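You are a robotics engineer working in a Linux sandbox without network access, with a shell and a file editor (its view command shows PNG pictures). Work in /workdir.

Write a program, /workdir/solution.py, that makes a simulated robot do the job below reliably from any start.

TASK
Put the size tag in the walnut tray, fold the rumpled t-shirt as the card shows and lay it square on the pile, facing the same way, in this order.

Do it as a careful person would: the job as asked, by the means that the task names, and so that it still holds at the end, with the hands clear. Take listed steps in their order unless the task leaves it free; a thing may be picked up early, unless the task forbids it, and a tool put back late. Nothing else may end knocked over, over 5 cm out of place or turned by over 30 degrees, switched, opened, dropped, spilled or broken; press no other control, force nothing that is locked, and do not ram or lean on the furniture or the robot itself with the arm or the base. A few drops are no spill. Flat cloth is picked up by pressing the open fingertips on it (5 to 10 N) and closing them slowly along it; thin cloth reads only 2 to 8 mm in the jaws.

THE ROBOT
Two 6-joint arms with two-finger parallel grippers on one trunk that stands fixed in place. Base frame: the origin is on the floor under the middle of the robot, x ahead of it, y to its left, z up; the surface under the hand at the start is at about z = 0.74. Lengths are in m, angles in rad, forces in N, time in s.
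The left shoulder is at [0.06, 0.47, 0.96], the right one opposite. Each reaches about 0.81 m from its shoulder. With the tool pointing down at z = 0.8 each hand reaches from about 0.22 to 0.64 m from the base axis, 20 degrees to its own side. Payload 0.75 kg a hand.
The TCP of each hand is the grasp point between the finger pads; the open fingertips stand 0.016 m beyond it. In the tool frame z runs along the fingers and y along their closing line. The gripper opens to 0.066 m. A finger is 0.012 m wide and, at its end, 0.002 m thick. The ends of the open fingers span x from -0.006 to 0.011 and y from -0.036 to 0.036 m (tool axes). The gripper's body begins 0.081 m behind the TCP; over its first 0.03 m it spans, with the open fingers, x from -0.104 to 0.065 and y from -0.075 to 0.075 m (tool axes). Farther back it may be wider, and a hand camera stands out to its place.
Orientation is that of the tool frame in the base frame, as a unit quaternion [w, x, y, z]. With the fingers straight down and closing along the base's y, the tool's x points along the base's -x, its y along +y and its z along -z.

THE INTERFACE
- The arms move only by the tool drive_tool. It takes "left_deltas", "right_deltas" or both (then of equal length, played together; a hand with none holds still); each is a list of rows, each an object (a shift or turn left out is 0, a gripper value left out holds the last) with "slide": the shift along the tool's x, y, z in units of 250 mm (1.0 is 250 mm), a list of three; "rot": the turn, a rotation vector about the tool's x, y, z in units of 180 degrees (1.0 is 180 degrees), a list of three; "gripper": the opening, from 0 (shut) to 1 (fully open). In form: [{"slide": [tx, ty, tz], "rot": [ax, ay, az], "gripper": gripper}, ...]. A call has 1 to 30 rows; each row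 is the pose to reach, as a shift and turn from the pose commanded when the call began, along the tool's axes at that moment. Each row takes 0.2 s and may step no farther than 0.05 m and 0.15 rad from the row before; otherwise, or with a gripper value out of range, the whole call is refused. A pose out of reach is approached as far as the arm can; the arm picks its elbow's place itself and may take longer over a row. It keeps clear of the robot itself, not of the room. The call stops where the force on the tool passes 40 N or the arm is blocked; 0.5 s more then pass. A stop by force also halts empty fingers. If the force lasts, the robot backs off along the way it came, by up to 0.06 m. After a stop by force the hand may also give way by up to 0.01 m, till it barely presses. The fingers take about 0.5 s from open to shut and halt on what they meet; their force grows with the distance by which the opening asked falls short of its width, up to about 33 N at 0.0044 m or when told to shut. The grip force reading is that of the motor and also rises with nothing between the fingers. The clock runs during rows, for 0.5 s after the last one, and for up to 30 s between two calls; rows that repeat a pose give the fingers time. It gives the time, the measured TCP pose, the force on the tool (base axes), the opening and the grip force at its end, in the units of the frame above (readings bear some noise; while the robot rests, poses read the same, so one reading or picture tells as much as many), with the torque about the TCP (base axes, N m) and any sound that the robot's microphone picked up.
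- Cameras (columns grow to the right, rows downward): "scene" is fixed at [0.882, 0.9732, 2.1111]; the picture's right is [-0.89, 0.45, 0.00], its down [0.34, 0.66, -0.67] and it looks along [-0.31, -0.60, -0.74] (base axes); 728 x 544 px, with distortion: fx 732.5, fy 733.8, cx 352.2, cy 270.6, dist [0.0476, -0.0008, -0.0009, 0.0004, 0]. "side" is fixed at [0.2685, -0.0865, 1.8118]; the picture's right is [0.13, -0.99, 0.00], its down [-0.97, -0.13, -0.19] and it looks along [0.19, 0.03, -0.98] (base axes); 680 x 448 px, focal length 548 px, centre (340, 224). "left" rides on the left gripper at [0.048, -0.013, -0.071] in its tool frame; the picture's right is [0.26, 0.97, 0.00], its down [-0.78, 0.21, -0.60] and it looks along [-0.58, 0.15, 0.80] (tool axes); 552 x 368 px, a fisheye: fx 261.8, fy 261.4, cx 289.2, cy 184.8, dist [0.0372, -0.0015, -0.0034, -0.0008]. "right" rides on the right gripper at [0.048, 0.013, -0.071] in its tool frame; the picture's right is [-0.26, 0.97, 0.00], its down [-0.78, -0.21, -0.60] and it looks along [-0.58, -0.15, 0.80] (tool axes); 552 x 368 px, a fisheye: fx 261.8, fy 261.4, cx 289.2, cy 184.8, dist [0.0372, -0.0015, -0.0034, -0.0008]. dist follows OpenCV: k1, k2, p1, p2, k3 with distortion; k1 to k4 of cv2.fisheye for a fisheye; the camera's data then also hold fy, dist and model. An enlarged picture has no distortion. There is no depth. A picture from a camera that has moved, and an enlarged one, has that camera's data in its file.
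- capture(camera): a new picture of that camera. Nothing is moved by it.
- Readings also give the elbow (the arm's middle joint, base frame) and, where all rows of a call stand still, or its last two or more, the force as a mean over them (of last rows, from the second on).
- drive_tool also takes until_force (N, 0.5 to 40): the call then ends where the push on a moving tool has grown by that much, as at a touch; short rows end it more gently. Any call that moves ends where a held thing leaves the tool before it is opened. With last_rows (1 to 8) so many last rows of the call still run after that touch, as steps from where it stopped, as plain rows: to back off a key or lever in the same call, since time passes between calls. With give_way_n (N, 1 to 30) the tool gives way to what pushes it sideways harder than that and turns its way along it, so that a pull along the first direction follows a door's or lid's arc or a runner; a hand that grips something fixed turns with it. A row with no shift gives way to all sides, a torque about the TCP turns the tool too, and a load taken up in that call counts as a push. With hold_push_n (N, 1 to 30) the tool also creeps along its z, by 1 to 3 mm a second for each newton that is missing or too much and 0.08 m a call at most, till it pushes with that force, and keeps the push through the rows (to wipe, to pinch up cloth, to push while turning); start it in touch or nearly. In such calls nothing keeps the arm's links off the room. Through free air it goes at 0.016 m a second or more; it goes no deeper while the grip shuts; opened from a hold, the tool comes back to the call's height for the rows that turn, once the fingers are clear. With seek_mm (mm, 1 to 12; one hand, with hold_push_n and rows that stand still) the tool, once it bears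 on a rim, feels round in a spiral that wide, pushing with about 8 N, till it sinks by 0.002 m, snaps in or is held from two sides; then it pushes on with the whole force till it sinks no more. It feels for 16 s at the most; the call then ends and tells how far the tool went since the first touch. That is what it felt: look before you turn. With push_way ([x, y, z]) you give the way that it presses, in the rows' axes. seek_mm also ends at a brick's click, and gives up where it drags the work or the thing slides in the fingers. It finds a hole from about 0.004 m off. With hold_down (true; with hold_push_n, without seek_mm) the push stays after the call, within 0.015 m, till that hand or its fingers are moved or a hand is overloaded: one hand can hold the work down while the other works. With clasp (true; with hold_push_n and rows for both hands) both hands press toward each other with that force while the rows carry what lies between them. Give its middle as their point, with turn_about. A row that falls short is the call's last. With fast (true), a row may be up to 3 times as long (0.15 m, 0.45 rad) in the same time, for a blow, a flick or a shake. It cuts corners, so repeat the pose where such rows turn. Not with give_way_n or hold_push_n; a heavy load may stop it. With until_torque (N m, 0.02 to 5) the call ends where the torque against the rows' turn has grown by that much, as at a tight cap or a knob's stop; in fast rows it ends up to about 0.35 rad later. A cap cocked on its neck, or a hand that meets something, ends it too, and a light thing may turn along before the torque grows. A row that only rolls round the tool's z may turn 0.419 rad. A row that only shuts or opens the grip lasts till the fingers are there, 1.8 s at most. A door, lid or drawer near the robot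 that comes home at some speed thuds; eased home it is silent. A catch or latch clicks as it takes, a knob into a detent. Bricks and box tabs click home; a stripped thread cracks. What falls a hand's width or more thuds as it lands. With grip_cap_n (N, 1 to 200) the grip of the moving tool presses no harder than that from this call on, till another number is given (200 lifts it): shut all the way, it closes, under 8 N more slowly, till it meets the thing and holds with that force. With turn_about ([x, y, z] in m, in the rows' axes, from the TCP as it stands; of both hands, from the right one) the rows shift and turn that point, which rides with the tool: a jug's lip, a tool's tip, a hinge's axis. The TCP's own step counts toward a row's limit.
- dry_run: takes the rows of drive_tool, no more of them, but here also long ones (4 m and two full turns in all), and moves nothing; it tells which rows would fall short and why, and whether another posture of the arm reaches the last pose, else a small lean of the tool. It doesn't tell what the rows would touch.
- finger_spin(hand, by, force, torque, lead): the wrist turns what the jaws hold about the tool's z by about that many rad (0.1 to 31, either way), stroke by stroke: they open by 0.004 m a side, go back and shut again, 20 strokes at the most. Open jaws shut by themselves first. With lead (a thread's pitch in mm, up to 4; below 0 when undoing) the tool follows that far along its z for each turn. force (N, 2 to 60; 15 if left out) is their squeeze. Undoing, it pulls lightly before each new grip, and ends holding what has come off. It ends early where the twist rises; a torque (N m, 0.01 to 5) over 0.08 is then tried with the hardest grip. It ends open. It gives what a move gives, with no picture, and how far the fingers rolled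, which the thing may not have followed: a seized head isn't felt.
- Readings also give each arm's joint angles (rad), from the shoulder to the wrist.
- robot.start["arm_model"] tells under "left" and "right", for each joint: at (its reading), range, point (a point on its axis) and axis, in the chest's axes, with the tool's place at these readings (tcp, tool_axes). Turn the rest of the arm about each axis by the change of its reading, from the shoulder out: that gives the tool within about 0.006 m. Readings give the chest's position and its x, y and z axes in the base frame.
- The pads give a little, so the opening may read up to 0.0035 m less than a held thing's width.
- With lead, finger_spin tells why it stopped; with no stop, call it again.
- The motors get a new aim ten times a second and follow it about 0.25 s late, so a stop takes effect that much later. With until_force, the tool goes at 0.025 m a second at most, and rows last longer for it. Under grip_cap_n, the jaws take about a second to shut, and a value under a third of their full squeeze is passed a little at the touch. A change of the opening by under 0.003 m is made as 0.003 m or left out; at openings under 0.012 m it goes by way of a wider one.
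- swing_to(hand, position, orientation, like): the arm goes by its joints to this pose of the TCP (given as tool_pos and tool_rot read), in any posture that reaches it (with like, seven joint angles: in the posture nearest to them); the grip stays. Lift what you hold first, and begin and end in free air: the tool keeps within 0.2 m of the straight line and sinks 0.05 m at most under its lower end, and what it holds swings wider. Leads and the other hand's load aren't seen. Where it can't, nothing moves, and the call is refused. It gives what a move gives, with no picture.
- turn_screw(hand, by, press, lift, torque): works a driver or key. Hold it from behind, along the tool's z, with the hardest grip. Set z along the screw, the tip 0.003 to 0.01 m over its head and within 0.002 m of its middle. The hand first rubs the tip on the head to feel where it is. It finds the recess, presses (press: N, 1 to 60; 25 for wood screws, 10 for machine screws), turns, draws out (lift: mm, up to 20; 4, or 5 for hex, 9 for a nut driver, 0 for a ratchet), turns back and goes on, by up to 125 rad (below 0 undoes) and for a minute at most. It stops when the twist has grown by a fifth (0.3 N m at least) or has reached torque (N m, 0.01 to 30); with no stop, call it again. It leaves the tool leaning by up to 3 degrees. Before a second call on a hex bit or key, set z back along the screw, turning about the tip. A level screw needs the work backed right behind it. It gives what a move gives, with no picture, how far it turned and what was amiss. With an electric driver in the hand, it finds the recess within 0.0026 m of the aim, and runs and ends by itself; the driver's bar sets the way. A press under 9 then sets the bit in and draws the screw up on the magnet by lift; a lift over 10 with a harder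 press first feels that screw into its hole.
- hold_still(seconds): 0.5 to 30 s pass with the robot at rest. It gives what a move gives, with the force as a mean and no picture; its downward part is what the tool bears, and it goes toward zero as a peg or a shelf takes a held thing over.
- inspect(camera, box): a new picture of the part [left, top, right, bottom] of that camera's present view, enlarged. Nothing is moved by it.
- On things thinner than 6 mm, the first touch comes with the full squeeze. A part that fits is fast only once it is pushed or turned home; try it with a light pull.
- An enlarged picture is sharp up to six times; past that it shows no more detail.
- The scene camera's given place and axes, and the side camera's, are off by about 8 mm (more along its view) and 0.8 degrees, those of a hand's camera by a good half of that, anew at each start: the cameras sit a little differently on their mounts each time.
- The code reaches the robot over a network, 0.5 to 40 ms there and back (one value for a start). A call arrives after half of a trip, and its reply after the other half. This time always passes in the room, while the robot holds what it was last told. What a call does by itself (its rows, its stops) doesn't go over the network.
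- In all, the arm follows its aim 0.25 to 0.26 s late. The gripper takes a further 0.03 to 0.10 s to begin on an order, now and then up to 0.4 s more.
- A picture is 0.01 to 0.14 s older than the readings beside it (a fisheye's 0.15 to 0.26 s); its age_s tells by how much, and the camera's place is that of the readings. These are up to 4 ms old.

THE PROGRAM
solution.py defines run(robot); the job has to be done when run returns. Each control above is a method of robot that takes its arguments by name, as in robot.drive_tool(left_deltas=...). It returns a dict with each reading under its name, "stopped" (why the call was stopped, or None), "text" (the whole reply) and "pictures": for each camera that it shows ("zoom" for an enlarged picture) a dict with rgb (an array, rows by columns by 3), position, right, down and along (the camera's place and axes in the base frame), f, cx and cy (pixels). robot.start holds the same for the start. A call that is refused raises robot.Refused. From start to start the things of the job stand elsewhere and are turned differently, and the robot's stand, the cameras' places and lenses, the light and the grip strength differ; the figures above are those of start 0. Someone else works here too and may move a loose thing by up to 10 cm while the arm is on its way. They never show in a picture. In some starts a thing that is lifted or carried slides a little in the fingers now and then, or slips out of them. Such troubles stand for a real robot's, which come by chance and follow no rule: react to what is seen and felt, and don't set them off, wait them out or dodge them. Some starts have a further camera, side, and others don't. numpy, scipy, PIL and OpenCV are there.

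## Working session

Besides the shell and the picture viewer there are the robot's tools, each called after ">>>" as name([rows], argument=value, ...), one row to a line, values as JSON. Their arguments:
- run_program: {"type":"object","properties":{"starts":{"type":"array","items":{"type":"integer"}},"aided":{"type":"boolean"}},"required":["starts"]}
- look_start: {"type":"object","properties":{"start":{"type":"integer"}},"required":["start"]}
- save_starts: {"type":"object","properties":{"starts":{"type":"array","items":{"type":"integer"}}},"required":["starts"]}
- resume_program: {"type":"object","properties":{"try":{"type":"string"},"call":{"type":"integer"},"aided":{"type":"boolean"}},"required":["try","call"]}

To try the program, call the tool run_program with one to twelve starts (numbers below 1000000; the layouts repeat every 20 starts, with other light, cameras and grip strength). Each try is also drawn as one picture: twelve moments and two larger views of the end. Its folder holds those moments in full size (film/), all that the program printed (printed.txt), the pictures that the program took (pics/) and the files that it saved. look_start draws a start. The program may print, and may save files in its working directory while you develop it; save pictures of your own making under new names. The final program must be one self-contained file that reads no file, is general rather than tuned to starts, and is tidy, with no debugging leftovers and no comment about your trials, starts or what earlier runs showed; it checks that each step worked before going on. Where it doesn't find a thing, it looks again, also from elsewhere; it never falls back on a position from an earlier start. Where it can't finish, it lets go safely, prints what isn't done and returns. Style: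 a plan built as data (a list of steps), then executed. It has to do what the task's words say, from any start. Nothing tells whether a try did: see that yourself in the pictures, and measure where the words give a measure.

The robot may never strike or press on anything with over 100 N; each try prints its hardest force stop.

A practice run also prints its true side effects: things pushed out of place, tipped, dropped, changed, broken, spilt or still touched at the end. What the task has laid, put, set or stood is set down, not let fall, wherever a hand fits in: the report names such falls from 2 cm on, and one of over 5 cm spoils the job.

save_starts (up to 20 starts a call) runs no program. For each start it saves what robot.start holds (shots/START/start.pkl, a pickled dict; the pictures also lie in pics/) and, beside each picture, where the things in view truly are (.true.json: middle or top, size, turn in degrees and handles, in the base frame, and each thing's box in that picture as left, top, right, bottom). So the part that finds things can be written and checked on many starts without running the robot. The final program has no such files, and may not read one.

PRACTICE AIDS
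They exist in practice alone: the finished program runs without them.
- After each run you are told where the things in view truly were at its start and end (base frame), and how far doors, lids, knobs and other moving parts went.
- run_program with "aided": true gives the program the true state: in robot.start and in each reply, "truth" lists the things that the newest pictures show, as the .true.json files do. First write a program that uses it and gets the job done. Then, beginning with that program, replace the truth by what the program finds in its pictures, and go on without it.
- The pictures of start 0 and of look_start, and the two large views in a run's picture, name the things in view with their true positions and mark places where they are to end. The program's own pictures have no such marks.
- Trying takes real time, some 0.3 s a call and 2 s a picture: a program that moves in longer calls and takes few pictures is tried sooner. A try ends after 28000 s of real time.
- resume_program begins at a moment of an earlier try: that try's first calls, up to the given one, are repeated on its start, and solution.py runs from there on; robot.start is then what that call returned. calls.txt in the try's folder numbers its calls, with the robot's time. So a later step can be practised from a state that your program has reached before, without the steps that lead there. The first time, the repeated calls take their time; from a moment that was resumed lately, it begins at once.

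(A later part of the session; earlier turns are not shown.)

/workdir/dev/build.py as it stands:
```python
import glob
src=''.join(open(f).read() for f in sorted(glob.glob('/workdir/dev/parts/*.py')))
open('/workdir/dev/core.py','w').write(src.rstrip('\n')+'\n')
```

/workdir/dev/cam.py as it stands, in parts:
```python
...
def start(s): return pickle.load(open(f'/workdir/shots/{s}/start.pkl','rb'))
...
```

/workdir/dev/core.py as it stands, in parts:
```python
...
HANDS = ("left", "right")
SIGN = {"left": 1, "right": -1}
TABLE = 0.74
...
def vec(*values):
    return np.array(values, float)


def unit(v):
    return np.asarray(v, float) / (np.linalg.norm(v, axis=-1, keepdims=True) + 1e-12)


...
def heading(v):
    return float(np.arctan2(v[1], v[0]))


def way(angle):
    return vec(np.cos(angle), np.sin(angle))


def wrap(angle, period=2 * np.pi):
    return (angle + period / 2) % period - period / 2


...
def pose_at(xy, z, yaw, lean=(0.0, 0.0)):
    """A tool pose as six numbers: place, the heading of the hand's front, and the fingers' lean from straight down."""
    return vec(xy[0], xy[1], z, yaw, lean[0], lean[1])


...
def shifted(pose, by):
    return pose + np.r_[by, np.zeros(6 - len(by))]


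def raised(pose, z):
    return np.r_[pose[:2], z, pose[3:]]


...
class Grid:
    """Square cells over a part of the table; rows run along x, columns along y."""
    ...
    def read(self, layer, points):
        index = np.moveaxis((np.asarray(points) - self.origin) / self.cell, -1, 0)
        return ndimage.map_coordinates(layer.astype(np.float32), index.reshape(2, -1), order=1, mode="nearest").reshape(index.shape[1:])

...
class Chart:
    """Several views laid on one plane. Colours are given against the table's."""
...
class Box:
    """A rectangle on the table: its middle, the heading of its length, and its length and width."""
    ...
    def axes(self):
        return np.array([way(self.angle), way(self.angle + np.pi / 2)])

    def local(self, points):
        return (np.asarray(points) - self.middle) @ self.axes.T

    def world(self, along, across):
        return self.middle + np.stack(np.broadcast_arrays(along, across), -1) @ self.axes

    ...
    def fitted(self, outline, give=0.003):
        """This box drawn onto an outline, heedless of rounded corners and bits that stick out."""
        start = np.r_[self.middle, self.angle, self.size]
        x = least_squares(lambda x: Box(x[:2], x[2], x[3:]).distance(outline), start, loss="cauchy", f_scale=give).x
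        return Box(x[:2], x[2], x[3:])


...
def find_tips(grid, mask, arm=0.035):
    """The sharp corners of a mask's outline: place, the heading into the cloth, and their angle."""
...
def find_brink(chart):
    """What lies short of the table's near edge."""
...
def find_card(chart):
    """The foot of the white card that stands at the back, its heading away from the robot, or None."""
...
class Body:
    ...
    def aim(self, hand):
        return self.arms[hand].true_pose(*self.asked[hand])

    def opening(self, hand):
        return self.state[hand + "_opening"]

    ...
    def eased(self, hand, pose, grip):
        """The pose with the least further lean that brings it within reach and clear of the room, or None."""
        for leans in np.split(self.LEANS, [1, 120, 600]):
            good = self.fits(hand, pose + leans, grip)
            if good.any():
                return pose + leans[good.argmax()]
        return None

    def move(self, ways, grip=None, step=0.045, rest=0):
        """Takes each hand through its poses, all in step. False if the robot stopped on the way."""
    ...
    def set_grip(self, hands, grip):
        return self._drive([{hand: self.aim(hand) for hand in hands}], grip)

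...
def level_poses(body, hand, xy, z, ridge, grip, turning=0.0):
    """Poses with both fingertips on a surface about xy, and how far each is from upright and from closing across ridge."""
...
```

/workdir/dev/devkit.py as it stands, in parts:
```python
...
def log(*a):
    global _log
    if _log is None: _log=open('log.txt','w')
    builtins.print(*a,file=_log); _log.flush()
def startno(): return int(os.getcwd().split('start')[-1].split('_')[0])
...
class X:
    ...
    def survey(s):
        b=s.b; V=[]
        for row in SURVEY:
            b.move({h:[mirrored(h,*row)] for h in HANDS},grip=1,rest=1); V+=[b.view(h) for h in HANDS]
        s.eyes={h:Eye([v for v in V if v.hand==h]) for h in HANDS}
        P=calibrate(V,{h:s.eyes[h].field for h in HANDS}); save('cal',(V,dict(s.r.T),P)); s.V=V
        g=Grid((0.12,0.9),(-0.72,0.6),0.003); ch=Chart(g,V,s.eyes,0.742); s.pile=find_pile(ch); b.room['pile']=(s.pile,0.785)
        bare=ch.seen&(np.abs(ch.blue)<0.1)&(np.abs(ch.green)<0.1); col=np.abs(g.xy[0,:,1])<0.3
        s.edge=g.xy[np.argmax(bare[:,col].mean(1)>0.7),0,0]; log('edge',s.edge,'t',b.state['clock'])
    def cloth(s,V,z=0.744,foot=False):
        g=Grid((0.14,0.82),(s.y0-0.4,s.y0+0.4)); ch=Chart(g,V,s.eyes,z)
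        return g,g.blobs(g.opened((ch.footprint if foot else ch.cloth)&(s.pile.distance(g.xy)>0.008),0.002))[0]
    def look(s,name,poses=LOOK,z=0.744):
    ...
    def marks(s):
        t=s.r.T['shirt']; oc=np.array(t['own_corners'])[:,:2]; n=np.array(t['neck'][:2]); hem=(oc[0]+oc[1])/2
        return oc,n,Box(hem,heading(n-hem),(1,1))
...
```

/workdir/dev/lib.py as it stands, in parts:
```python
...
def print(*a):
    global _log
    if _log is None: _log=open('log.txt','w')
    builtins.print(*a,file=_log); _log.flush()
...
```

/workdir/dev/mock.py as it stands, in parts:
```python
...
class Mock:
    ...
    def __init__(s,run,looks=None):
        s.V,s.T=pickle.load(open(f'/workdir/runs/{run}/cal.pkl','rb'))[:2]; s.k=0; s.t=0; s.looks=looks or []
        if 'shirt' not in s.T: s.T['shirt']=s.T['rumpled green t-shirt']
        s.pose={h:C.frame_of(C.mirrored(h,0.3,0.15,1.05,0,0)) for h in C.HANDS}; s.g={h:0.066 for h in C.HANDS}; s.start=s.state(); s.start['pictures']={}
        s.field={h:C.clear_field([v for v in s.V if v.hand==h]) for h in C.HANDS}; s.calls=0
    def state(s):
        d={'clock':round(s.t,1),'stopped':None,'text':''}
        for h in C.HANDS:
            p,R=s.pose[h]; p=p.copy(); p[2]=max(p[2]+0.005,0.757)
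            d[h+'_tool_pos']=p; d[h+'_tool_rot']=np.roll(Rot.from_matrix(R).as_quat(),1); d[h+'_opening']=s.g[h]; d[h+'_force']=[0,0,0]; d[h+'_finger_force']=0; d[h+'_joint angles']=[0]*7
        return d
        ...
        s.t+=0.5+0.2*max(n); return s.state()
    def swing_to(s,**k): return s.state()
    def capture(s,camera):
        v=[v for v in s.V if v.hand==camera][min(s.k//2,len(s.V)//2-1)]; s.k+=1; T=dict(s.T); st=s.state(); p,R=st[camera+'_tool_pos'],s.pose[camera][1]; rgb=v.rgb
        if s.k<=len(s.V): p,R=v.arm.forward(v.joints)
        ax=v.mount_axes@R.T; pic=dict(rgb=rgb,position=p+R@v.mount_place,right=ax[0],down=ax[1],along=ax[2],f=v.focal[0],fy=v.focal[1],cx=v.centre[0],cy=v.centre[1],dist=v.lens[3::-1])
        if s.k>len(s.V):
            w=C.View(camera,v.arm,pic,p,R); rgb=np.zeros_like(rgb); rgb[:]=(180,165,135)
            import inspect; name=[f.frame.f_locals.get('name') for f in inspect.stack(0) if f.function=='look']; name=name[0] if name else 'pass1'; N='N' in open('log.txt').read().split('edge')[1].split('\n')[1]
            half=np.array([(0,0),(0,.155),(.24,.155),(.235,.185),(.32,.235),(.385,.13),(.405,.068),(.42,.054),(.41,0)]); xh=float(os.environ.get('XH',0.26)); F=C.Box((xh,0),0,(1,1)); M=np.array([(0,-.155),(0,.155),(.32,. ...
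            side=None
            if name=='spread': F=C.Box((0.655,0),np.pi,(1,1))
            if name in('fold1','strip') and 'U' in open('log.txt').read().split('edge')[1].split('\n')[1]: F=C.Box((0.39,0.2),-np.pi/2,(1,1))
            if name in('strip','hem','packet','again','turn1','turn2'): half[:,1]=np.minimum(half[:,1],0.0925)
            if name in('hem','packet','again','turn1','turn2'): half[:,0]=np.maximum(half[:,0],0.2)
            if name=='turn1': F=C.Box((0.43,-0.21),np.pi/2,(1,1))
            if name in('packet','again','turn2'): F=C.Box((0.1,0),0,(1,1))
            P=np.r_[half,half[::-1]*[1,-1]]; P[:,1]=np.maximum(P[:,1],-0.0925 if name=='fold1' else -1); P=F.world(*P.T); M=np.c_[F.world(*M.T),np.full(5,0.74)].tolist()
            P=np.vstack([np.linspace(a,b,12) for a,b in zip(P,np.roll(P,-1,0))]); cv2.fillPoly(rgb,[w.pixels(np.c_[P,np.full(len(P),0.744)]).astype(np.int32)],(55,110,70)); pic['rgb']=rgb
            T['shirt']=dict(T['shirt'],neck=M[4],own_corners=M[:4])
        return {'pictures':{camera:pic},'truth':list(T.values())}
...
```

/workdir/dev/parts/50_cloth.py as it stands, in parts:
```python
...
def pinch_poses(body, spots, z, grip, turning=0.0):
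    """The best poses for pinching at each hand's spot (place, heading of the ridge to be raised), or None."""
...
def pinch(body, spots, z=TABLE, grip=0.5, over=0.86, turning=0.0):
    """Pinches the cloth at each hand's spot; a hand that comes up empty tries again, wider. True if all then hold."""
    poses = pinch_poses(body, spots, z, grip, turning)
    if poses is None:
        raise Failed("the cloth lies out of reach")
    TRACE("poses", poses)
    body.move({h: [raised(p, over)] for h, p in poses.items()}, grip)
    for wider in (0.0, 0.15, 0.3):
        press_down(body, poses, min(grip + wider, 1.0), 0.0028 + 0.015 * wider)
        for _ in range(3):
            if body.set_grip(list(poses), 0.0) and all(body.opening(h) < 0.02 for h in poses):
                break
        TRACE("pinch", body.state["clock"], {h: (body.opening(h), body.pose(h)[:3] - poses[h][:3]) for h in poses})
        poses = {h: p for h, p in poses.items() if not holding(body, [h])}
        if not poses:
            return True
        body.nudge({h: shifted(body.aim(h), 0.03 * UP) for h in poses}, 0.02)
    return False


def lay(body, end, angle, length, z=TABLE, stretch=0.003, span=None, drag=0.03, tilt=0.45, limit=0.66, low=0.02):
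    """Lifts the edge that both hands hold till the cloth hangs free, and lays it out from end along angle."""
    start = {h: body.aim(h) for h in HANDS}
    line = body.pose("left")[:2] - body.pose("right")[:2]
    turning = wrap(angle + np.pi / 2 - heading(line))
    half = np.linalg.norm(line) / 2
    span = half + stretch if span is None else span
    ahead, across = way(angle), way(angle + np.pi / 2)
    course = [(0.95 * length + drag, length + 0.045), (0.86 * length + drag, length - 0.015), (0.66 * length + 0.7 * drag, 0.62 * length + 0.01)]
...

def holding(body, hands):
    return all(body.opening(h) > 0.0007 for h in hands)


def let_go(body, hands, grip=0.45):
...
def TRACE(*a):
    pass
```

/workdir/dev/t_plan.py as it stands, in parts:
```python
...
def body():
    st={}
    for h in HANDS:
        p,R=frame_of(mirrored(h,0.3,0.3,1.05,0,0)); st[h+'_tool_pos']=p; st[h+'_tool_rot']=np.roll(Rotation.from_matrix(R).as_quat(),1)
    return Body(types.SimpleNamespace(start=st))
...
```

```bash
cd /workdir/dev; python3 - <<'E'
from cam import *
s=start(0)
print(json.dumps(s['arm_model']['left'])[:1500])
E
cut -c1-260 ../runs/018_start11/log.txt | sed -n 1,52p | grep -v "^press"
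```

```text
{"at": [1.05208, 0.2433, 0.0, 1.26065, 0.00157, 1.65213, 1.04807], "range": [[-3.05433, 3.05433], [-1.81514, 1.22173], [0.0, 0.0], [0.03491, 3.10669], [-3.05433, 3.05433], [-1.8326, 2.19911], [-3.05433, 3.05433]], "point": [[0.06, 0.47, -0.0481], [0.06, 0.47, 0.0], [0.06, 0.47, 0.0], [0.1245, 0.357, 0.2768], [0.2234, 0.1837, 0.2901], [0.2729, 0.0971, 0.2968], [0.272, 0.0983, 0.1921]], "axis": [[0.0, 0.0, -1.0], [0.8685, 0.4958, 0.0], [0.0, 0.0, 0.0], [0.8685, 0.4958, 0.0], [-0.4947, 0.8665, -0.0667], [0.8685, 0.4957, -0.0016], [0.0086, -0.0119, 0.9999]], "slides": [false, false, false, false, false, false, false], "tcp": [0.2712, 0.0995, 0.0971], "tool_axes": [[-1.0, 0.0033, 0.0079], [0.0034, 0.9999, 0.0119], [-0.0078, 0.0119, -0.9999]]}
edge 0.17700000000000005 t 17.3
{'a': 0.125, 't': 0.007, 'tilt': 0, 'wipe': 0.03, 'g': 0.5, 'H': 0.16, 'kind': 'U', 'in': 0.014}
tips [(array([0.326 , 0.0327]), 1.1615233159194511, np.float64(1.597175313947226)), (array([0.48  , 0.1081]), 2.481594977096732, np.float64(1.9636630758580125)), (array([0.4899, 0.172 ]), -2.5114723349756676, np.float64(1.4559981584627266)), (array([0.432, 0.1
poses {'left': array([0.3664, 0.2178, 0.756 , 1.3114, 0.    , 0.    ]), 'right': array([0.3303, 0.0426, 0.7564, 1.1857, 0.0301, 0.0741])}
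pinch 36.2 {'left': (0.0023, array([ 0.0038, -0.0026,  0.0015])), 'right': (0.0035, array([-0.0005,  0.0041,  0.0038]))}
hung True [0.0023, 0.0031] {'left': array([ 0.0051, -0.0031,  0.0035,  0.0059,  0.0114, -0.0034]), 'right': array([0.0036, 0.0042, 0.0021, 0.0138, 0.0023, 0.0111])}
== pass1 t 53.7 own [[0.214, -0.061, 0.745], [0.266, 0.198, 0.753], [0.48, 0.214, 0.741], [0.53, -0.153, 0.744]] neck [0.607, 0.031, 0.742] open 0.8 top 0.778
shoulder [-0.0446 -0.0276] [0.125 0.125] 0.12696222962767414
poses {'left': array([ 0.5763,  0.1636,  0.757 , -1.8417, -0.0642, -0.2312]), 'right': array([ 0.5674, -0.0985,  0.7569,  1.6426, -0.0373,  0.5187])}
pinch 63.9 {'left': (0.0039, array([ 0.0027, -0.0023,  0.0023])), 'right': (0.002, array([0.0006, 0.0042, 0.0044]))}
laid True [0.0035, 0.002] {'left': array([ 0.0058, -0.0016,  0.0018,  0.0003,  0.0071, -0.0021]), 'right': array([0.0034, 0.0037, 0.0023, 0.0011, 0.0039, 0.0099])}
== spread t 80.7 own [[0.632, -0.088, 0.742], [0.648, 0.207, 0.744], [0.344, 0.267, 0.752], [0.359, -0.118, 0.741]] neck [0.23, 0.047, 0.744] open 0.88 top 0.768
fold1 0.022 [0.6261 0.1541] [0.2699 0.1433]
poses {'left': array([ 0.6205,  0.1542,  0.7571, -0.009 ,  0.36  , -0.0032]), 'right': array([0.2657, 0.1395, 0.7571, 0.741 , 0.2656, 0.243 ])}
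pinch 92.9 {'left': (0.0023, array([ 0.0024, -0.0007,  0.0032])), 'right': (0.0031, array([0.006 , 0.0016, 0.0042]))}
laid True [0.002, 0.0027] {'left': array([ 0.006 , -0.0024,  0.001 ,  0.0041,  0.0058, -0.0033]), 'right': array([ 0.0053,  0.0006,  0.0011, -0.0082,  0.0039,  0.0064])}
== fold1 t 114.3 own [[0.525, 0.212, 0.742], [0.316, 0.234, 0.742], [0.36, -0.052, 0.741], [0.602, -0.076, 0.75]] neck [0.367, -0.184, 0.746] open 0.75 top 0.775
fold2 -89.51088499945843 [-0.001 -0.001 -0.     0.002  0.003 -0.001 -0.002] [0.4603 0.202 ] [ 0.4633 -0.156 ] neck w [0.2215 0.0914]
poses {'left': array([ 0.4603,  0.202 ,  0.756 , -1.59  , -0.    , -0.    ]), 'right': array([ 0.4633, -0.156 ,  0.756 ,  1.5615,  0.    ,  0.    ])}
pinch 124.9 {'left': (0.002, array([ 0.0021, -0.0029,  0.0017])), 'right': (0.0059, array([0.0002, 0.0032, 0.0029]))}
laid2 [0.002, 0.0027] {'left': array([-0.0022,  0.0006,  0.0016,  0.0022, -0.0031,  0.006 ]), 'right': array([-0.0022,  0.0018,  0.0049, -0.0009, -0.0003,  0.0075])}
== strip t 136.2 own [[0.397, 0.22, 0.744], [0.323, 0.23, 0.742], [0.367, -0.052, 0.741], [0.43, -0.088, 0.741]] neck [0.389, -0.197, 0.746] open 0.55 top 0.776
strip [0.3739 0.0162] -87.6614725095064 [0.4327 0.1866] [0.4453 0.2095] neck [0.2136 0.0064]
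poses {'left': array([ 0.4469,  0.0257,  0.756 , -0.1544,  0.    , -0.    ]), 'right': array([0.2959, 0.0197, 0.757 , 0.0146, 0.28  , 0.0041])}
pinch 148.8 {'left': (0.0035, array([ 0.0024, -0.0012,  0.0029])), 'right': (0.0031, array([0.0023, 0.0033, 0.0041]))}
laid True [0.0031, 0.0027] {'left': array([ 0.0042, -0.    , -0.0029, -0.0008,  0.0037,  0.0089]), 'right': array([ 0.002 , -0.0001, -0.0006, -0.0036, -0.0032, -0.0019])}
== packet t 167.5 own [[0.45, 0.154, 0.747], [0.441, -0.055, 0.743], [0.432, -0.018, 0.765], [0.434, 0.147, 0.747]] neck [0.507, 0.03, 0.768] open 0.38 top 0.784
packet [0.3962 0.04  ] 6.9164447130577225 [0.2366 0.2217] [0.2437 0.2941]
poses {'left': array([ 0.2808,  0.1232,  0.7571, -1.4092,  0.0579, -0.3553]), 'right': array([ 0.3039, -0.0646,  0.7566,  1.7318, -0.0192,  0.1184])}
pinch 174.4 {'left': (0.0, array([ 0.0103, -0.0027,  0.0045])), 'right': (0.0035, array([0.005 , 0.0028, 0.0035]))}
pinch 179.3 {'left': (0.0039, array([ 0.0075, -0.0037,  0.0043]))}
laid True [0.0039, 0.0031] {'left': array([ 0.0053,  0.0016, -0.0022,  0.0007,  0.0053,  0.009 ]), 'right': array([ 0.0033,  0.0007, -0.0032,  0.0091, -0.0038, -0.0073])}
== again t 192.5 own [[0.471, 0.144, 0.742], [0.429, -0.052, 0.741], [0.435, -0.025, 0.751], [0.437, 0.146, 0.746]] neck [0.489, 0.031, 0.751] open 0.39 top 0.783
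real 1586
```

```bash
cd /workdir/dev; python3 - <<'E'
import re
p='parts/50_cloth.py'; s=open(p).read()
a=s.index('def lay('); b=s.index('def holding(')
new='''def lay(body, end, angle, length, z=TABLE, span=None, stretch=0.007, drag=0.025, bounds=(0.25, 0.68), low=0.02):
    """Lifts the edge that both hands hold till the cloth hangs free, and lays it out from end along angle."""
    start = {h: body.aim(h) for h in HANDS}
    line = body.pose("left")[:2] - body.pose("right")[:2]
    ahead = way(angle)
    across = way(angle + np.pi / 2) * np.sign(ahead[0])
    turning = wrap(heading(across) - heading(line))
    half = np.linalg.norm(line) / 2
    span = half + stretch if span is None else span
    course = [(0.95 * length + drag, length + 0.045), (0.86 * length + drag, length - 0.015), (0.66 * length + 0.7 * drag, 0.62 * length + 0.01)]
    course += [(0.29 * length, 0.19 * length + 0.012), (0.146 * length, low + 0.017), (0, low)]
    course = [(min(out, max((np.array(bounds) - end[0]) / ahead[0])), up) for out, up in course]
    first = (start["left"][:2] + start["right"][:2]) / 2
    top = (first + end + course[0][0] * ahead) / 2
    ways = {}
    for hand, pose in start.items():
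        side = SIGN[hand]
        bearing = body.arms[hand].bearing(end + side * span * across)
        yaw = bearing + np.clip(pose[3] + turning - bearing, -2.3, 2.3)
        apart = -side * np.clip((0.13 - span) * 6, 0, 0.4)
        ways[hand] = [raised(pose, z + 0.07)]
        for part, rise in ((0.25, 0.55), (0.6, 0.85), (1.0, 1.0)):
            outward = way(heading(line) + part * turning)
            xy = first + part * (top - first) + side * (half + part * (span - half)) * outward
            ways[hand].append(pose_at(xy, z + rise * (length + 0.06), pose[3] + part * (yaw - pose[3]), (1 - part) * pose[4:] + part * apart * outward))
        ways[hand] += [pose_at(end + out * ahead + side * span * across, z + up, yaw, apart * across) for out, up in course]
    done = body.move(ways)
    TRACE("laid", done, [body.opening(h) for h in HANDS], {h: body.pose(h) - ways[h][-1] for h in HANDS})
    return done


def swing(body, toward, course, stretch):
    """Carries the edge that both hands hold, taut, through a course of distances and heights."""
    held = {h: np.r_[body.pose(h)[:3], body.aim(h)[3:]] for h in HANDS}
    line = unit(held["left"][:2] - held["right"][:2])
    ways = {h: [raised(shifted(held[h], SIGN[h] * stretch * line + out * toward), TABLE + up) for out, up in course] for h in HANDS}
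    done = body.move(ways, step=0.035)
    TRACE("swung", done, [body.opening(h) for h in HANDS], {h: body.pose(h) - ways[h][-1] for h in HANDS})
    return done


'''
s=s[:a]+new+s[b:]
s=s.replace("0.0028 + 0.015 * wider","0.0028 + 0.006 * wider")
open(p,'w').write(s)
p='devkit.py'; s=open(p).read()
s=s.replace("""        bare=ch.seen&(np.abs(ch.blue)<0.1)&(np.abs(ch.green)<0.1); col=np.abs(g.xy[0,:,1])<0.3
        s.edge=g.xy[np.argmax(bare[:,col].mean(1)>0.7),0,0]; log('edge',s.edge,'t',b.state['clock'])""",
"""        s.brink=find_brink(ch); s.edge=s.brink.world(1,0)[0]; s.card=c=find_card(ch); log('edge',s.edge,'t',b.state['clock'],c and (c.middle,c.angle,c.size))
        if c:
            for h in (0.05,0.12,0.19,0.265): b.room[f'card{h}']=(Box(c.world(0.28*(h-0.05),0),c.angle,(0.2-0.56*(h-0.05),max(c.size[1],0.43))),TABLE+h)""").replace("g=Grid((0.12,0.9),(-0.72,0.6),0.003); ch=Chart(g,V,s.eyes,0.742)","g=Grid((0.12,0.95),(-0.72,0.6),0.003); ch=Chart(g,V,s.eyes,0.742)")
open(p,'w').write(s)
E
python3 build.py; cp ../solution.py exp018.py; cat > ../solution.py <<'E'
import sys; sys.path.insert(0,'/workdir/dev')
from devkit import *
class U(X):
    def release(s,d,wipe,grip=0.35):
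        b=s.b
        b.set_grip(HANDS,grip); b.move({h:[shifted(b.aim(h),np.r_[wipe*(d[h] if isinstance(d,dict) else d),0.003])] for h in HANDS},step=0.02)
        let_go(b,HANDS,grip)
    def far(s,y):
        if not s.card: return 0.69
        f=s.card.world(-0.1,np.array([-1,1])*max(s.card.size[1],0.43)/2)
        return min(0.69,np.interp(y,f[:,1],f[:,0])-0.02)
    def p1(s):
        g,m=s.cloth(s.V,foot=True); tips=find_tips(g,m)
        l,r=max(((l,r) for l in tips for r in tips if l[0][1]-r[0][1]>0.08),key=lambda p:p[0][0][1]-p[1][0][1]-1.5*(p[0][0][0]+p[1][0][0])-0.05*(p[0][2]+p[1][2]))
        pinch(s.b,{h:(t[0]+0.012*way(t[1]),t[1]) for h,t in zip(HANDS,(l,r))},grip=0.55,over=0.88)
        x=min(max(0.655,s.edge+0.4),s.far(s.y0+0.155)+0.0,s.far(s.y0-0.155)+0.0); log('hem at',x)
        lay(s.b,vec(x,s.y0),np.pi,0.39,span=0.155,bounds=(0.245,0.7)); let_go(s.b,HANDS)
    def line_ends(s,F,w,hem,top):
        L=F.local(s.g.xy[s.m]); u=L[np.abs(L[:,1]-w)<0.004,0]; return F.world(u.min()+hem,w),F.world(u.max()-top,w)
    def fold1(s,xn,Y0,f=0.095):
        b=s.b; oc,n,_=s.marks(); a=heading(n-oc[1])-0.361; F=Box(n,a,(1,1)); log('|nA|',np.linalg.norm(n-oc[1]),np.degrees(a))
        for hem in (0.022,0.035,0.05,0.065):
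            p,_=s.line_ends(F,-f,hem,0)
            if pinch_poses(b,{'left':(p,a)},TABLE,0.5,1.57): break
        for top in (0.016,0.025,0.035,0.05,0.065):
            _,c=s.line_ends(F,-f,0,top)
            if c[0]>s.edge+0.012 and pinch_poses(b,{'right':(c,a)},TABLE,0.5,1.57): break
        log('fold1',hem,top,p,c); pinch(b,{'left':(p,a),'right':(c,a)},grip=0.5,turning=1.57)
        lay(b,vec(xn,Y0-hem-np.linalg.norm(p-c)/2),0,0.3,drag=0.02,bounds=(0.25,min(s.far(0),0.66))); s.release(vec(-1,0),0.03)
    def edge_frame(s,k):
        o=s.o; ys=np.linspace(np.percentile(o[:,1],22),np.percentile(o[:,1],78),25); xs=[k*(k*o[np.abs(o[:,1]-y)<0.004,0]).min() for y in ys]; m,c=np.polyfit(ys,xs,1); y=ys.mean()
        return Box((m*y+c,y),heading((-m,-1)),(1,1))
    def fold2(s,k,full=None,W=0.188):
        b=s.b; F=s.edge_frame(k); a,t=s.line_ends(F,k*W,0.022,0.016); log('fold2',k,np.degrees(F.angle),a,t,'neck w',F.local(s.marks()[1]))
        pinch(b,{'left':(a,F.angle),'right':(t,F.angle)},grip=0.5); d=-k*F.axes[1]
        if full is not None:
            lay(b,vec(full,(a[1]+t[1])/2),np.pi,0.3,drag=0.02,bounds=(0.245,0.7))
        else:
            swing(b,d,[(0.034,0.06),(0.082,0.116),(0.136,0.18),(0.094,0.116),(0.046,0.06),(0.006,0.02)],0.007)
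        s.release(-d,0.03)
    def refold(s,xn,Y0,f=0.095):
        b=s.b; F=s.edge_frame(-1); wn=F.local(s.marks()[1])[1]; a,t=s.line_ends(F,wn-f,0.022,0.016); log('refold',wn,a,t)
        pinch(b,{'left':(a,F.angle),'right':(t,F.angle)},grip=0.5)
        lay(b,vec(xn,Y0-0.022-np.linalg.norm(a-t)/2),0,0.3,drag=0.02,bounds=(0.25,min(s.far(0),0.66))); s.release(vec(-1,0),0.03)
    def box(s):
        B=Box(s.g.xy[s.m].mean(0),-np.pi/2,(np.ptp(s.o[:,1]),0.185)).fitted(s.o); L=B.local(s.o); log('box',B.middle,np.degrees(B.angle),B.size,np.ptp(L,axis=0),'neck',B.local(s.marks()[1])); return B,L
    def tuck(s,l):
        b=s.b; B,L=s.box(); u=L[:,0].max()-0.42+l; w=0.066
        pinch(b,{h:(B.world(u,SIGN[h]*w),B.angle+np.pi/2) for h in HANDS},grip=0.5)
        swing(b,B.axes[0],[(0,0.03),(0.3*l,0.55*l+0.01),(0.75*l,0.95*l+0.01),(l+0.01,l+0.018),(0.75*l,0.9*l),(0.4*l,0.62*l),(0.12*l,0.25*l+0.012),(-0.005,0.024)],0.003); s.release(-B.axes[0],0.025,0.4)
    def corners(s,B,L,inset,ridge,grip,turning=0):
        w=B.size[1]/2-0.024; top=np.mean([L[np.abs(L[:,1]-k*w)<0.004,0].max() for k in (1,-1)])-inset
        pinch(s.b,{h:(B.world(top,SIGN[h]*w),B.angle+SIGN[h]*ridge) for h in HANDS},grip=grip,turning=turning,over=0.87); return top
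    def roll(s,ridge,Lp=0.213):
        b=s.b; B,L=s.box(); fold=-B.size[0]/2; D=L[:,0].max()-fold-Lp; top=s.corners(B,L,0.016,ridge,0.5); R=top-fold-0.006; F1=R+D; a=R-D; log('roll',R,D)
        swing(b,-B.axes[0],[(0,0.035),(0.15*R,0.5*R),(0.5*R,0.86*R),(R+0.01,R+0.02),(F1+0.035,a+0.005),(F1-0.3*a,0.94*a),(F1-0.62*a,0.58*a),(F1-0.86*a,0.25*a+0.012),(F1-a,0.03)],0.003); s.release(B.axes[0],0.02,0.4)
    def carry(s,ridge,inset,grip,end=(0.53,-0.06)):
        b=s.b; B,L=s.box(); top=s.corners(B,L,inset,ridge,grip,1.57)
        lay(b,vec(*end),np.pi,top+B.size[0]/2,stretch=0.004,drag=0.02,low=0.028); s.release({h:way(SIGN[h]*(1.57-abs(ridge))) for h in HANDS},0.015,0.45)
    def zoom(s,c):
        p=s.r.start['pictures'].get('scene')
        if p:
            d=np.r_[c,0.76]-p['position']; u=p['f']*(d@p['right'])/(d@p['along'])+p['cx']; v=p['f']*(d@p['down'])/(d@p['along'])+p['cy']
            s.r.inspect(camera='scene',box=[int(u-85),int(v-64),int(u+85),int(v+64)])
@guarded
def run(r):
    K=startno(); x=U(r); x.survey(); x.y0={11:0.04,2:0.07,7:0.02,8:-0.01}.get(K%20,0.0); Y0=0.245
    l,ridge,double,inset,grip={13:(.14,0,0,.025,.6),11:(.11,1.57,0,.02,.7),31:(.19,0,0,.03,.6),51:(.14,1.57,1,.025,.6),8:(.16,0,1,.025,.75),28:(.14,0,0,.035,.6),9:(.14,0.8,0,.025,.6),29:(.19,1.57,1,.02,.7),7:(.11,0,1,.03,.5),27:(.14,1.57,0,.03,.6),19:(.16,-0.8,0,.025,.6),2:(.16,1.57,0,.015,.6)}[K]
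    log(l,ridge,double,inset,grip); xn=max(0.28,x.edge+0.02)
    x.p1(); x.look('pass1'); x.y0=0.035; x.fold1(xn,Y0); x.look('fold1')
    if double:
        x.fold2(1,full=0.55); x.look('fold1b'); x.refold(xn,Y0); x.look('fold1c')
    x.fold2(1); x.look('strip'); x.tuck(l); x.look('tuck',z=0.75)
    if l<0.18: x.roll(ridge); x.look('packet',z=0.752)
    x.zoom(x.g.xy[x.m].mean(0)); x.carry(ridge,inset,grip); x.y0=-0.03; x.look('carried',z=0.752); x.zoom(x.g.xy[x.m].mean(0))
E
python3 - <<'E'
p='/workdir/dev/mock.py'; s=open(p).read()
a=s.index("            side=None"); b=s.index("            P=np.vstack([np.linspace")
s=s[:a]+'''            F=C.Box((0.655,0),np.pi,(1,1)) if name=='pass1' else C.Box((0.375,0.245),-np.pi/2,(1,1)); lo,hi=-1,1
            if name in('fold1','fold1c'): lo=-0.0925
            if name=='fold1b': hi=0.0925; F=C.Box((0.46,0.245),-np.pi/2,(1,1))
            if name in('strip','tuck','packet','carried'): lo,hi=-0.0925,0.0925
            if name=='tuck': half[:,0]=np.maximum(half[:,0],0.14)
            if name in('packet','carried'): half[:,0]=np.maximum(half[:,0],0.2); F=C.Box((0.375,0.365),-np.pi/2,(1,1))
            P=np.r_[half,half[::-1]*[1,-1]]; P[:,1]=np.clip(P[:,1],lo,hi); P=F.world(*P.T); M=np.c_[F.world(*(M*[1,-1]).T),np.full(5,0.74)][[1,0,2,3,4]].tolist(); M[:2]=M[1::-1]
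            M[0],M[1]=(M[0],M[1]) if M[1][1]>M[0][1] else (M[1],M[0])
'''+s[b:]
s=s.replace("    def swing_to","    def inspect(s,**k): return {}\n    def swing_to")
open(p,'w').write(s)
E
for k in 13 51 9; do python3 mock.py 018_start$([ $k = 51 ] && echo 11 || echo $k) $k 30000 | grep -v -E "^press|^pinch|^laid|^swung" | cut -c1-250; done
```

```text
CRASH
calls 57 t 96.50000000000004
edge 0.20846376139869838 t 15.5 (array([0.8679, 0.0157]), 0.06698091160747231, array([0.2   , 0.4129]))
0.14 0 0 0.025 0.6
poses {'left': array([ 0.398 ,  0.1346,  0.7568, -1.1836,  0.0604, -0.1482]), 'right': array([ 0.4917, -0.0267,  0.7571,  1.8055, -0.0744,  0.3112])}
hem at 0.655
== pass1 t 35.2 own [[0.655, -0.155, 0.74], [0.655, 0.155, 0.74], [0.3350000000000001, 0.23500000000000001, 0.74], [0.33499999999999996, -0.23499999999999996, 0.74]] neck [0.24500000000000005, 5.021051876504148e-17, 0.74] open 0.18 top 0.843
|nA| 0.4383206588788623 -179.97473881257372
fold1 0.022 0.016 [0.634  0.0952] [0.276 0.095]
poses {'left': array([ 0.6245,  0.0959,  0.7564, -0.0785,  0.638 , -0.0502]), 'right': array([0.2728, 0.0947, 0.7569, 0.1057, 0.1989, 0.0211])}
== fold1 t 60.7 own [[0.22, 0.245, 0.74], [0.53, 0.245, 0.74], [0.14000000000000004, -0.07500000000000001, 0.74], [0.61, -0.07500000000000001, 0.74]] neck [0.375, -0.16499999999999998, 0.74] open 0.18 top 0.843
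fold2 1 -90.0 [0.472 0.221] [ 0.472 -0.139] neck w [0.216 0.091]
poses {'left': array([ 0.472 ,  0.221 ,  0.756 , -1.5436,  0.    , -0.    ]), 'right': array([ 0.472 , -0.139 ,  0.756 ,  1.5768, -0.    ,  0.    ])}
== strip t 76.5 own [[0.22, 0.245, 0.74], [0.53, 0.245, 0.74], [0.14000000000000004, -0.07500000000000001, 0.74], [0.61, -0.07500000000000001, 0.74]] neck [0.375, -0.16499999999999998, 0.74] open 0.18 top 0.843
box [0.3768 0.0358] -89.77489402042363 [0.415 0.185] [0.4246 0.1884] neck [ 0.2008 -0.0026]
poses {'left': array([0.4425, 0.1011, 0.756 , 0.0327, 0.    , 0.    ]), 'right': array([0.3026, 0.1001, 0.7569, 0.057 , 0.5192, 0.0296])}
== tuck t 96.5 own [[0.22, 0.245, 0.74], [0.53, 0.245, 0.74], [0.14000000000000004, -0.07500000000000001, 0.74], [0.61, -0.07500000000000001, 0.74]] neck [0.375, -0.16499999999999998, 0.74] open 0.18 top 0.843
box [ 0.3771 -0.0326] -89.97280475390541 [0.2776 0.1835] [0.2841 0.1861] neck [ 0.1324 -0.0022]
CRASH Traceback (most recent call last):
  File "/workdir/dev/devkit.py", line 35, in run
    try: f(Spy(robot))
         ~^^^^^^^^^^^^
  File "/workdir/solution.py", line 74, in run
    if l<0.18: x.roll(ridge); x.look('packet',z=0.752)
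               ~~~~~~^^^^^^^
  File "/workdir/solution.py", line 55, in roll
    b=s.b; B,L=s.box(); fold=-B.size[0]/2; D=L[:,0].max()-fold-Lp; top=s.corners(B,L,0.016,ridge,0.5); R=top-fold-0.006; F1=R+D; a=R-D; log('roll',R,D)
                                                                       ~~~~~~~~~^^^^^^^^^^^^^^^^^^^^^
  File "/workdir/solution.py", line 53, in corners
    pinch(s.b,{h:(B.world(top,SIGN[h]*w),B.angle+SIGN[h]*ridge) for h in HANDS},grip=grip,turning=turning,over=0.87); return top
    ~~~~~^^^^^^^^^^^^^^^^^^^^^^^^^^^^^^^^^^^^^^^^^^^^^^^^^^^^^^^^^^^^^^^^^^^^^^^^^^^^^^^^^^^^^^^^^^^^^^^^^^^^^^^^^^^
  File "/workdir/dev/core.py", line 666, in pinch
    raise Failed("the cloth lies out of reach")
core.Failed: the cloth lies out of reach

real 17

CRASH
calls 81 t 136.30000000000004
edge 0.17556748074978623 t 15.5 (array([0.7805, 0.0072]), -0.18451208703951047, array([0.2   , 0.4342]))
0.14 1.57 1 0.025 0.6
poses {'left': array([0.3664, 0.2178, 0.756 , 1.3114, 0.    , 0.    ]), 'right': array([0.3303, 0.0425, 0.7564, 1.1857, 0.0301, 0.0741])}
hem at 0.6359349412870922
== pass1 t 39.2 own [[0.655, -0.155, 0.74], [0.655, 0.155, 0.74], [0.3350000000000001, 0.23500000000000001, 0.74], [0.33499999999999996, -0.23499999999999996, 0.74]] neck [0.24500000000000005, 5.021051876504148e-17, 0.74] open 0.18 top 0.843
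|nA| 0.4383206588788623 -179.97473881257372
fold1 0.022 0.016 [0.632  0.0952] [0.274 0.095]
poses {'left': array([ 0.623 ,  0.0959,  0.7566, -0.0801,  0.5981, -0.048 ]), 'right': array([0.2715, 0.0947, 0.7568, 0.1087, 0.1591, 0.0174])}
== fold1 t 63.8 own [[0.22, 0.245, 0.74], [0.53, 0.245, 0.74], [0.14000000000000004, -0.07500000000000001, 0.74], [0.61, -0.07500000000000001, 0.74]] neck [0.375, -0.16499999999999998, 0.74] open 0.18 top 0.843
fold2 1 -89.54877510031089 [0.4694 0.223 ] [ 0.4722 -0.135 ] neck w [0.2179 0.0906]
poses {'left': array([ 0.4694,  0.223 ,  0.756 , -1.5428,  0.    , -0.    ]), 'right': array([ 0.4722, -0.135 ,  0.756 ,  1.5824, -0.    ,  0.    ])}
== fold1b t 81.6 own [[0.30500000000000005, 0.245, 0.74], [0.615, 0.245, 0.74], [0.22500000000000006, -0.07500000000000001, 0.74], [0.6950000000000001, -0.07500000000000001, 0.74]] neck [0.46, -0.16499999999999998, 0.74] open 0.18 top 0.843
refold -0.09224583480965298 [0.3647 0.223 ] [ 0.365 -0.137]
poses {'left': array([ 0.3647,  0.223 ,  0.756 , -1.5812, -0.    , -0.    ]), 'right': array([ 0.365 , -0.137 ,  0.756 ,  1.5293,  0.    ,  0.    ])}
== fold1c t 101.1 own [[0.22, 0.245, 0.74], [0.53, 0.245, 0.74], [0.14000000000000004, -0.07500000000000001, 0.74], [0.61, -0.07500000000000001, 0.74]] neck [0.375, -0.16499999999999998, 0.74] open 0.18 top 0.843
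fold2 1 -89.54877510031089 [0.4694 0.223 ] [ 0.4722 -0.135 ] neck w [0.2179 0.0906]
poses {'left': array([ 0.4694,  0.223 ,  0.756 , -1.5428,  0.    , -0.    ]), 'right': array([ 0.4722, -0.135 ,  0.756 ,  1.5824, -0.    ,  0.    ])}
== strip t 116.9 own [[0.22, 0.245, 0.74], [0.53, 0.245, 0.74], [0.14000000000000004, -0.07500000000000001, 0.74], [0.61, -0.07500000000000001, 0.74]] neck [0.375, -0.16499999999999998, 0.74] open 0.18 top 0.843
box [0.3751 0.0377] -89.62963236186347 [0.4145 0.1843] [0.4209 0.188 ] neck [ 0.2027 -0.0014]
poses {'left': array([0.4406, 0.1051, 0.756 , 0.0357, 0.    , 0.    ]), 'right': array([0.3025, 0.1032, 0.7571, 0.1622, 0.3948, 0.0646])}
== tuck t 136.3 own [[0.22, 0.245, 0.74], [0.53, 0.245, 0.74], [0.14000000000000004, -0.07500000000000001, 0.74], [0.61, -0.07500000000000001, 0.74]] neck [0.375, -0.16499999999999998, 0.74] open 0.18 top 0.843
box [ 0.3751 -0.0313] -89.92820226590904 [0.2765 0.1821] [0.2822 0.1859] neck [ 0.1337 -0.0003]
CRASH Traceback (most recent call last):
  File "/workdir/dev/devkit.py", line 35, in run
    try: f(Spy(robot))
         ~^^^^^^^^^^^^
  File "/workdir/solution.py", line 74, in run
    if l<0.18: x.roll(ridge); x.look('packet',z=0.752)
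               ~~~~~~^^^^^^^
  File "/workdir/solution.py", line 55, in roll
    b=s.b; B,L=s.box(); fold=-B.size[0]/2; D=L[:,0].max()-fold-Lp; top=s.corners(B,L,0.016,ridge,0.5); R=top-fold-0.006; F1=R+D; a=R-D; log('roll',R,D)
                                                                       ~~~~~~~~~^^^^^^^^^^^^^^^^^^^^^
  File "/workdir/solution.py", line 53, in corners
    pinch(s.b,{h:(B.world(top,SIGN[h]*w),B.angle+SIGN[h]*ridge) for h in HANDS},grip=grip,turning=turning,over=0.87); return top
    ~~~~~^^^^^^^^^^^^^^^^^^^^^^^^^^^^^^^^^^^^^^^^^^^^^^^^^^^^^^^^^^^^^^^^^^^^^^^^^^^^^^^^^^^^^^^^^^^^^^^^^^^^^^^^^^^
  File "/workdir/dev/core.py", line 666, in pinch
    raise Failed("the cloth lies out of reach")
core.Failed: the cloth lies out of reach

real 19

CRASH
calls 57 t 96.90000000000006
edge 0.2908720574790864 t 15.5 (array([0.9639, 0.009 ]), -0.0752093844407533, array([0.2   , 0.4282]))
0.14 0.8 0 0.025 0.6
poses {'left': array([ 0.5108,  0.137 ,  0.7569, -1.5407,  0.006 , -0.1999]), 'right': array([ 0.533 , -0.041 ,  0.7571,  1.4424,  0.0461,  0.357 ])}
hem at 0.69
== pass1 t 35.2 own [[0.655, -0.155, 0.74], [0.655, 0.155, 0.74], [0.3350000000000001, 0.23500000000000001, 0.74], [0.33499999999999996, -0.23499999999999996, 0.74]] neck [0.24500000000000005, 5.021051876504148e-17, 0.74] open 0.18 top 0.843
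|nA| 0.4383206588788623 -179.97473881257372
fold1 0.022 0.05 [0.632  0.0952] [0.306 0.095]
poses {'left': array([ 0.623 ,  0.0959,  0.7566, -0.0801,  0.5981, -0.048 ]), 'right': array([0.3004, 0.0947, 0.7571, 0.0602, 0.3593, 0.0216])}
== fold1 t 61.5 own [[0.22, 0.245, 0.74], [0.53, 0.245, 0.74], [0.14000000000000004, -0.07500000000000001, 0.74], [0.61, -0.07500000000000001, 0.74]] neck [0.375, -0.16499999999999998, 0.74] open 0.18 top 0.843
fold2 1 -89.7198399569506 [0.4684 0.225 ] [ 0.4701 -0.137 ] neck w [0.2184 0.0927]
poses {'left': array([ 0.4684,  0.225 ,  0.756 , -1.5404,  0.    , -0.    ]), 'right': array([ 0.4701, -0.137 ,  0.756 ,  1.582 , -0.    ,  0.    ])}
== strip t 77.3 own [[0.22, 0.245, 0.74], [0.53, 0.245, 0.74], [0.14000000000000004, -0.07500000000000001, 0.74], [0.61, -0.07500000000000001, 0.74]] neck [0.375, -0.16499999999999998, 0.74] open 0.18 top 0.843
box [0.374  0.0377] -89.82025837522131 [0.4148 0.1846] [0.4225 0.1879] neck [0.2027 0.0004]
poses {'left': array([0.4398, 0.105 , 0.756 , 0.0345, 0.    , 0.    ]), 'right': array([0.3016, 0.1036, 0.7571, 0.1637, 0.3947, 0.0652])}
== tuck t 96.9 own [[0.22, 0.245, 0.74], [0.53, 0.245, 0.74], [0.14000000000000004, -0.07500000000000001, 0.74], [0.61, -0.07500000000000001, 0.74]] neck [0.375, -0.16499999999999998, 0.74] open 0.18 top 0.843
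box [ 0.374  -0.0313] -89.89197258501241 [0.2765 0.1833] [0.2823 0.1845] neck [0.1337 0.0007]
CRASH Traceback (most recent call last):
  File "/workdir/dev/devkit.py", line 35, in run
    try: f(Spy(robot))
         ~^^^^^^^^^^^^
  File "/workdir/solution.py", line 74, in run
    if l<0.18: x.roll(ridge); x.look('packet',z=0.752)
               ~~~~~~^^^^^^^
  File "/workdir/solution.py", line 55, in roll
    b=s.b; B,L=s.box(); fold=-B.size[0]/2; D=L[:,0].max()-fold-Lp; top=s.corners(B,L,0.016,ridge,0.5); R=top-fold-0.006; F1=R+D; a=R-D; log('roll',R,D)
                                                                       ~~~~~~~~~^^^^^^^^^^^^^^^^^^^^^
  File "/workdir/solution.py", line 53, in corners
    pinch(s.b,{h:(B.world(top,SIGN[h]*w),B.angle+SIGN[h]*ridge) for h in HANDS},grip=grip,turning=turning,over=0.87); return top
    ~~~~~^^^^^^^^^^^^^^^^^^^^^^^^^^^^^^^^^^^^^^^^^^^^^^^^^^^^^^^^^^^^^^^^^^^^^^^^^^^^^^^^^^^^^^^^^^^^^^^^^^^^^^^^^^^
  File "/workdir/dev/core.py", line 666, in pinch
    raise Failed("the cloth lies out of reach")
core.Failed: the cloth lies out of reach

real 16
```

```bash
cd /workdir/dev; cat > t_reach.py <<'E'
from t_plan import *
b=body()
print('left hand: most negative y'); xs=np.arange(0.24,0.7,0.04); print('x     ',xs)
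print('pinch ',np.array([min([y for y in np.arange(-0.3,0.3,0.005) if len(level_poses(b,'left',vec(x,y),TABLE,0,0.5)[0])] or [9]) for x in xs]))
for z in (0.77,0.81,0.9,1.0,1.1):
    print('z',z,np.array([min([y for y in np.arange(-0.4,0.3,0.01) if b.eased('left',pose_at((x,y),z,-1.0),0) is not None] or [9]) for x in xs]))
for xn in (0.28,0.31):
  for far in HANDS:
    for ridge in (0,1.57):
      out=[]
      for y in np.arange(-0.24,0.241,0.04):
        sp={h:(vec(xn+0.024+0.137*(h==far),y),ridge) for h in HANDS}; P=pinch_poses(b,sp,TABLE,0.5)
        out.append('   -    ' if P is None else '%.1f/%.1f '%(max(abs(wrap(p[3]-ridge,np.pi)) for p in P.values()),max(np.linalg.norm(p[4:]) for p in P.values())))
      print(xn,far[0],ridge,''.join(out))
print(np.arange(-0.24,0.241,0.04))
E
python3 t_reach.py
```

```text
left hand: most negative y
x      [0.24 0.28 0.32 0.36 0.4  0.44 0.48 0.52 0.56 0.6  0.64 0.68]
pinch  [-0.215 -0.215 -0.205 -0.185 -0.165 -0.145 -0.115 -0.085 -0.05  -0.01   0.04   0.1  ]
z 0.77 [-0.23 -0.22 -0.2  -0.19 -0.17 -0.15 -0.12 -0.09 -0.06 -0.01  0.03  0.09]
z 0.81 [-0.25 -0.24 -0.23 -0.21 -0.19 -0.17 -0.15 -0.12 -0.08 -0.04  0.    0.05]
z 0.9 [-0.28 -0.27 -0.26 -0.25 -0.23 -0.21 -0.18 -0.16 -0.13 -0.09 -0.05  0.  ]
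z 1.0 [-0.29 -0.28 -0.27 -0.26 -0.24 -0.22 -0.19 -0.17 -0.14 -0.1  -0.06 -0.02]
z 1.1 [-0.27 -0.26 -0.25 -0.24 -0.23 -0.2  -0.18 -0.15 -0.12 -0.08 -0.05  0.01]
0.28 l 0    -       -       -    0.6/0.8 0.7/0.5 0.2/0.6 0.0/0.4 0.0/0.3 0.0/0.3 0.3/0.5 0.6/0.6 0.9/0.8    -    
0.28 l 1.57    -       -       -    0.2/0.8 0.0/0.6 0.0/0.3 0.0/0.1 0.0/0.0 0.0/0.1 0.0/0.3 0.0/0.5 0.0/0.8    -    
0.28 r 0    -    0.9/0.8 0.6/0.6 0.3/0.5 0.0/0.3 0.0/0.3 0.0/0.4 0.2/0.6 0.7/0.5 0.6/0.8    -       -       -    
0.28 r 1.57    -    0.1/0.8 0.0/0.5 0.0/0.3 0.0/0.1 0.0/0.0 0.0/0.1 0.0/0.3 0.0/0.6 0.2/0.8    -       -       -    
0.31 l 0    -       -       -    0.8/0.8 0.5/0.8 0.2/0.8 0.1/0.6 0.0/0.3 0.0/0.3 0.3/0.5 0.6/0.8    -       -    
0.31 l 1.57    -       -       -    0.4/0.8 0.0/0.8 0.0/0.5 0.0/0.2 0.0/0.0 0.0/0.2 0.0/0.4 0.0/0.6    -       -    
0.31 r 0    -       -    0.6/0.8 0.3/0.5 0.0/0.3 0.0/0.3 0.1/0.6 0.2/0.8 0.5/0.8 0.8/0.8    -       -       -    
0.31 r 1.57    -       -    0.0/0.6 0.0/0.4 0.0/0.2 0.0/0.0 0.0/0.2 0.0/0.5 0.0/0.8 0.4/0.8    -       -       -    
[-0.24 -0.2  -0.16 -0.12 -0.08 -0.04  0.    0.04  0.08  0.12  0.16  0.2   0.24]
```

```bash
cd /workdir/dev; python3 - <<'E'
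p='/workdir/solution.py'; s=open(p).read()
s=s.replace("def corners(s,B,L,inset,ridge,grip,turning=0):","def corners(s,B,L,inset,ridge,grip,turning=0,far=1):")
s=s.replace("{h:(B.world(top,SIGN[h]*w),B.angle+SIGN[h]*ridge) for h in HANDS}","{h:(B.world(top,far*SIGN[h]*w),B.angle+far*SIGN[h]*ridge) for h in HANDS}")
s=s.replace("s.corners(B,L,0.016,ridge,0.5)","s.corners(B,L,0.016,ridge,0.5,far=-1)").replace("Y0=0.245","Y0=0.235")
s=s.replace("11:(.11,","11:(.125,").replace("7:(.11,","7:(.125,").replace("9:(.14,0.8","9:(.16,0.8")
open(p,'w').write(s)
p='/workdir/dev/mock.py'; s=open(p).read()
s=s.replace("(0.375,0.245)","(float(os.environ.get('XC',0.375)),0.235)").replace("(0.375,0.365)","(float(os.environ.get('XC',0.375)),0.355)")
open(p,'w').write(s)
E
for k in 13 11 31; do python3 mock.py 018_start$([ $k = 31 ] && echo 11 || echo $k) $k 30000 | grep -v -E "^press|^pinch|^laid|^swung|^==" | tail -5| cut -c1-250; done; XC=0.405 python3 mock.py 018_start9 9 30000 | grep -v -E "^press|^pinch|^laid|^swung|^==" | tail -5| cut -c1-250
```

```text
roll 0.24950726837264647 0.07057420604071732
box [0.3768 0.0455] -89.79047098582443 [0.2193 0.1826] [0.2265 0.1861] neck [ 0.1005 -0.0022]
poses {'left': array([ 0.4446, -0.0283,  0.757 , -1.618 , -0.0132, -0.2797]), 'right': array([ 0.3098, -0.0332,  0.756 ,  1.5513,  0.    ,  0.    ])}
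real 16

roll 0.2490003931116383 0.06902205702240058
box [0.3749 0.0476] -89.87840228231308 [0.2188 0.1818] [0.2243 0.1842] neck [ 0.1026 -0.0001]
poses {'left': array([ 0.4378, -0.0345,  0.757 , -0.324 ,  0.2654, -0.0892]), 'right': array([ 0.3002, -0.0358,  0.7569, -0.0487,  0.5194, -0.0253])}
real 16

poses {'left': array([ 0.4416,  0.0451,  0.7562, -0.0398, -0.04  ,  0.0016]), 'right': array([0.304 , 0.0441, 0.7571, 0.0198, 0.3199, 0.0063])}
box [ 0.3751 -0.0411] -89.97612874248543 [0.2762 0.1821] [0.2821 0.1841] neck [ 0.1339 -0.0002]
poses {'left': array([ 0.4379, -0.1324,  0.7548, -1.214 ,  0.3073, -0.8246]), 'right': array([ 0.3081, -0.144 ,  0.756 ,  1.5202,  0.    ,  0.    ])}
real 17

roll 0.24900162184380775 0.0691267367039666
box [0.4031 0.0476] -89.90493071591672 [0.2186 0.182 ] [0.2242 0.1859] neck [0.1026 0.0018]
poses {'left': array([ 0.467 , -0.0278,  0.757 , -0.7846,  0.1981, -0.1978]), 'right': array([ 0.3315, -0.036 ,  0.757 ,  0.8091,  0.3037,  0.3184])}
real 25
```

```bash
cd /workdir; sed -i 's/    log(l,ridge,double,inset,grip); xn=/    Y0+=0.035*(l>0.18); log(l,ridge,double,inset,grip); xn=/' solution.py; grep -n "Y0+=" solution.py
```

```text
69:    Y0+=0.035*(l>0.18); log(l,ridge,double,inset,grip); xn=max(0.28,x.edge+0.02)
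```

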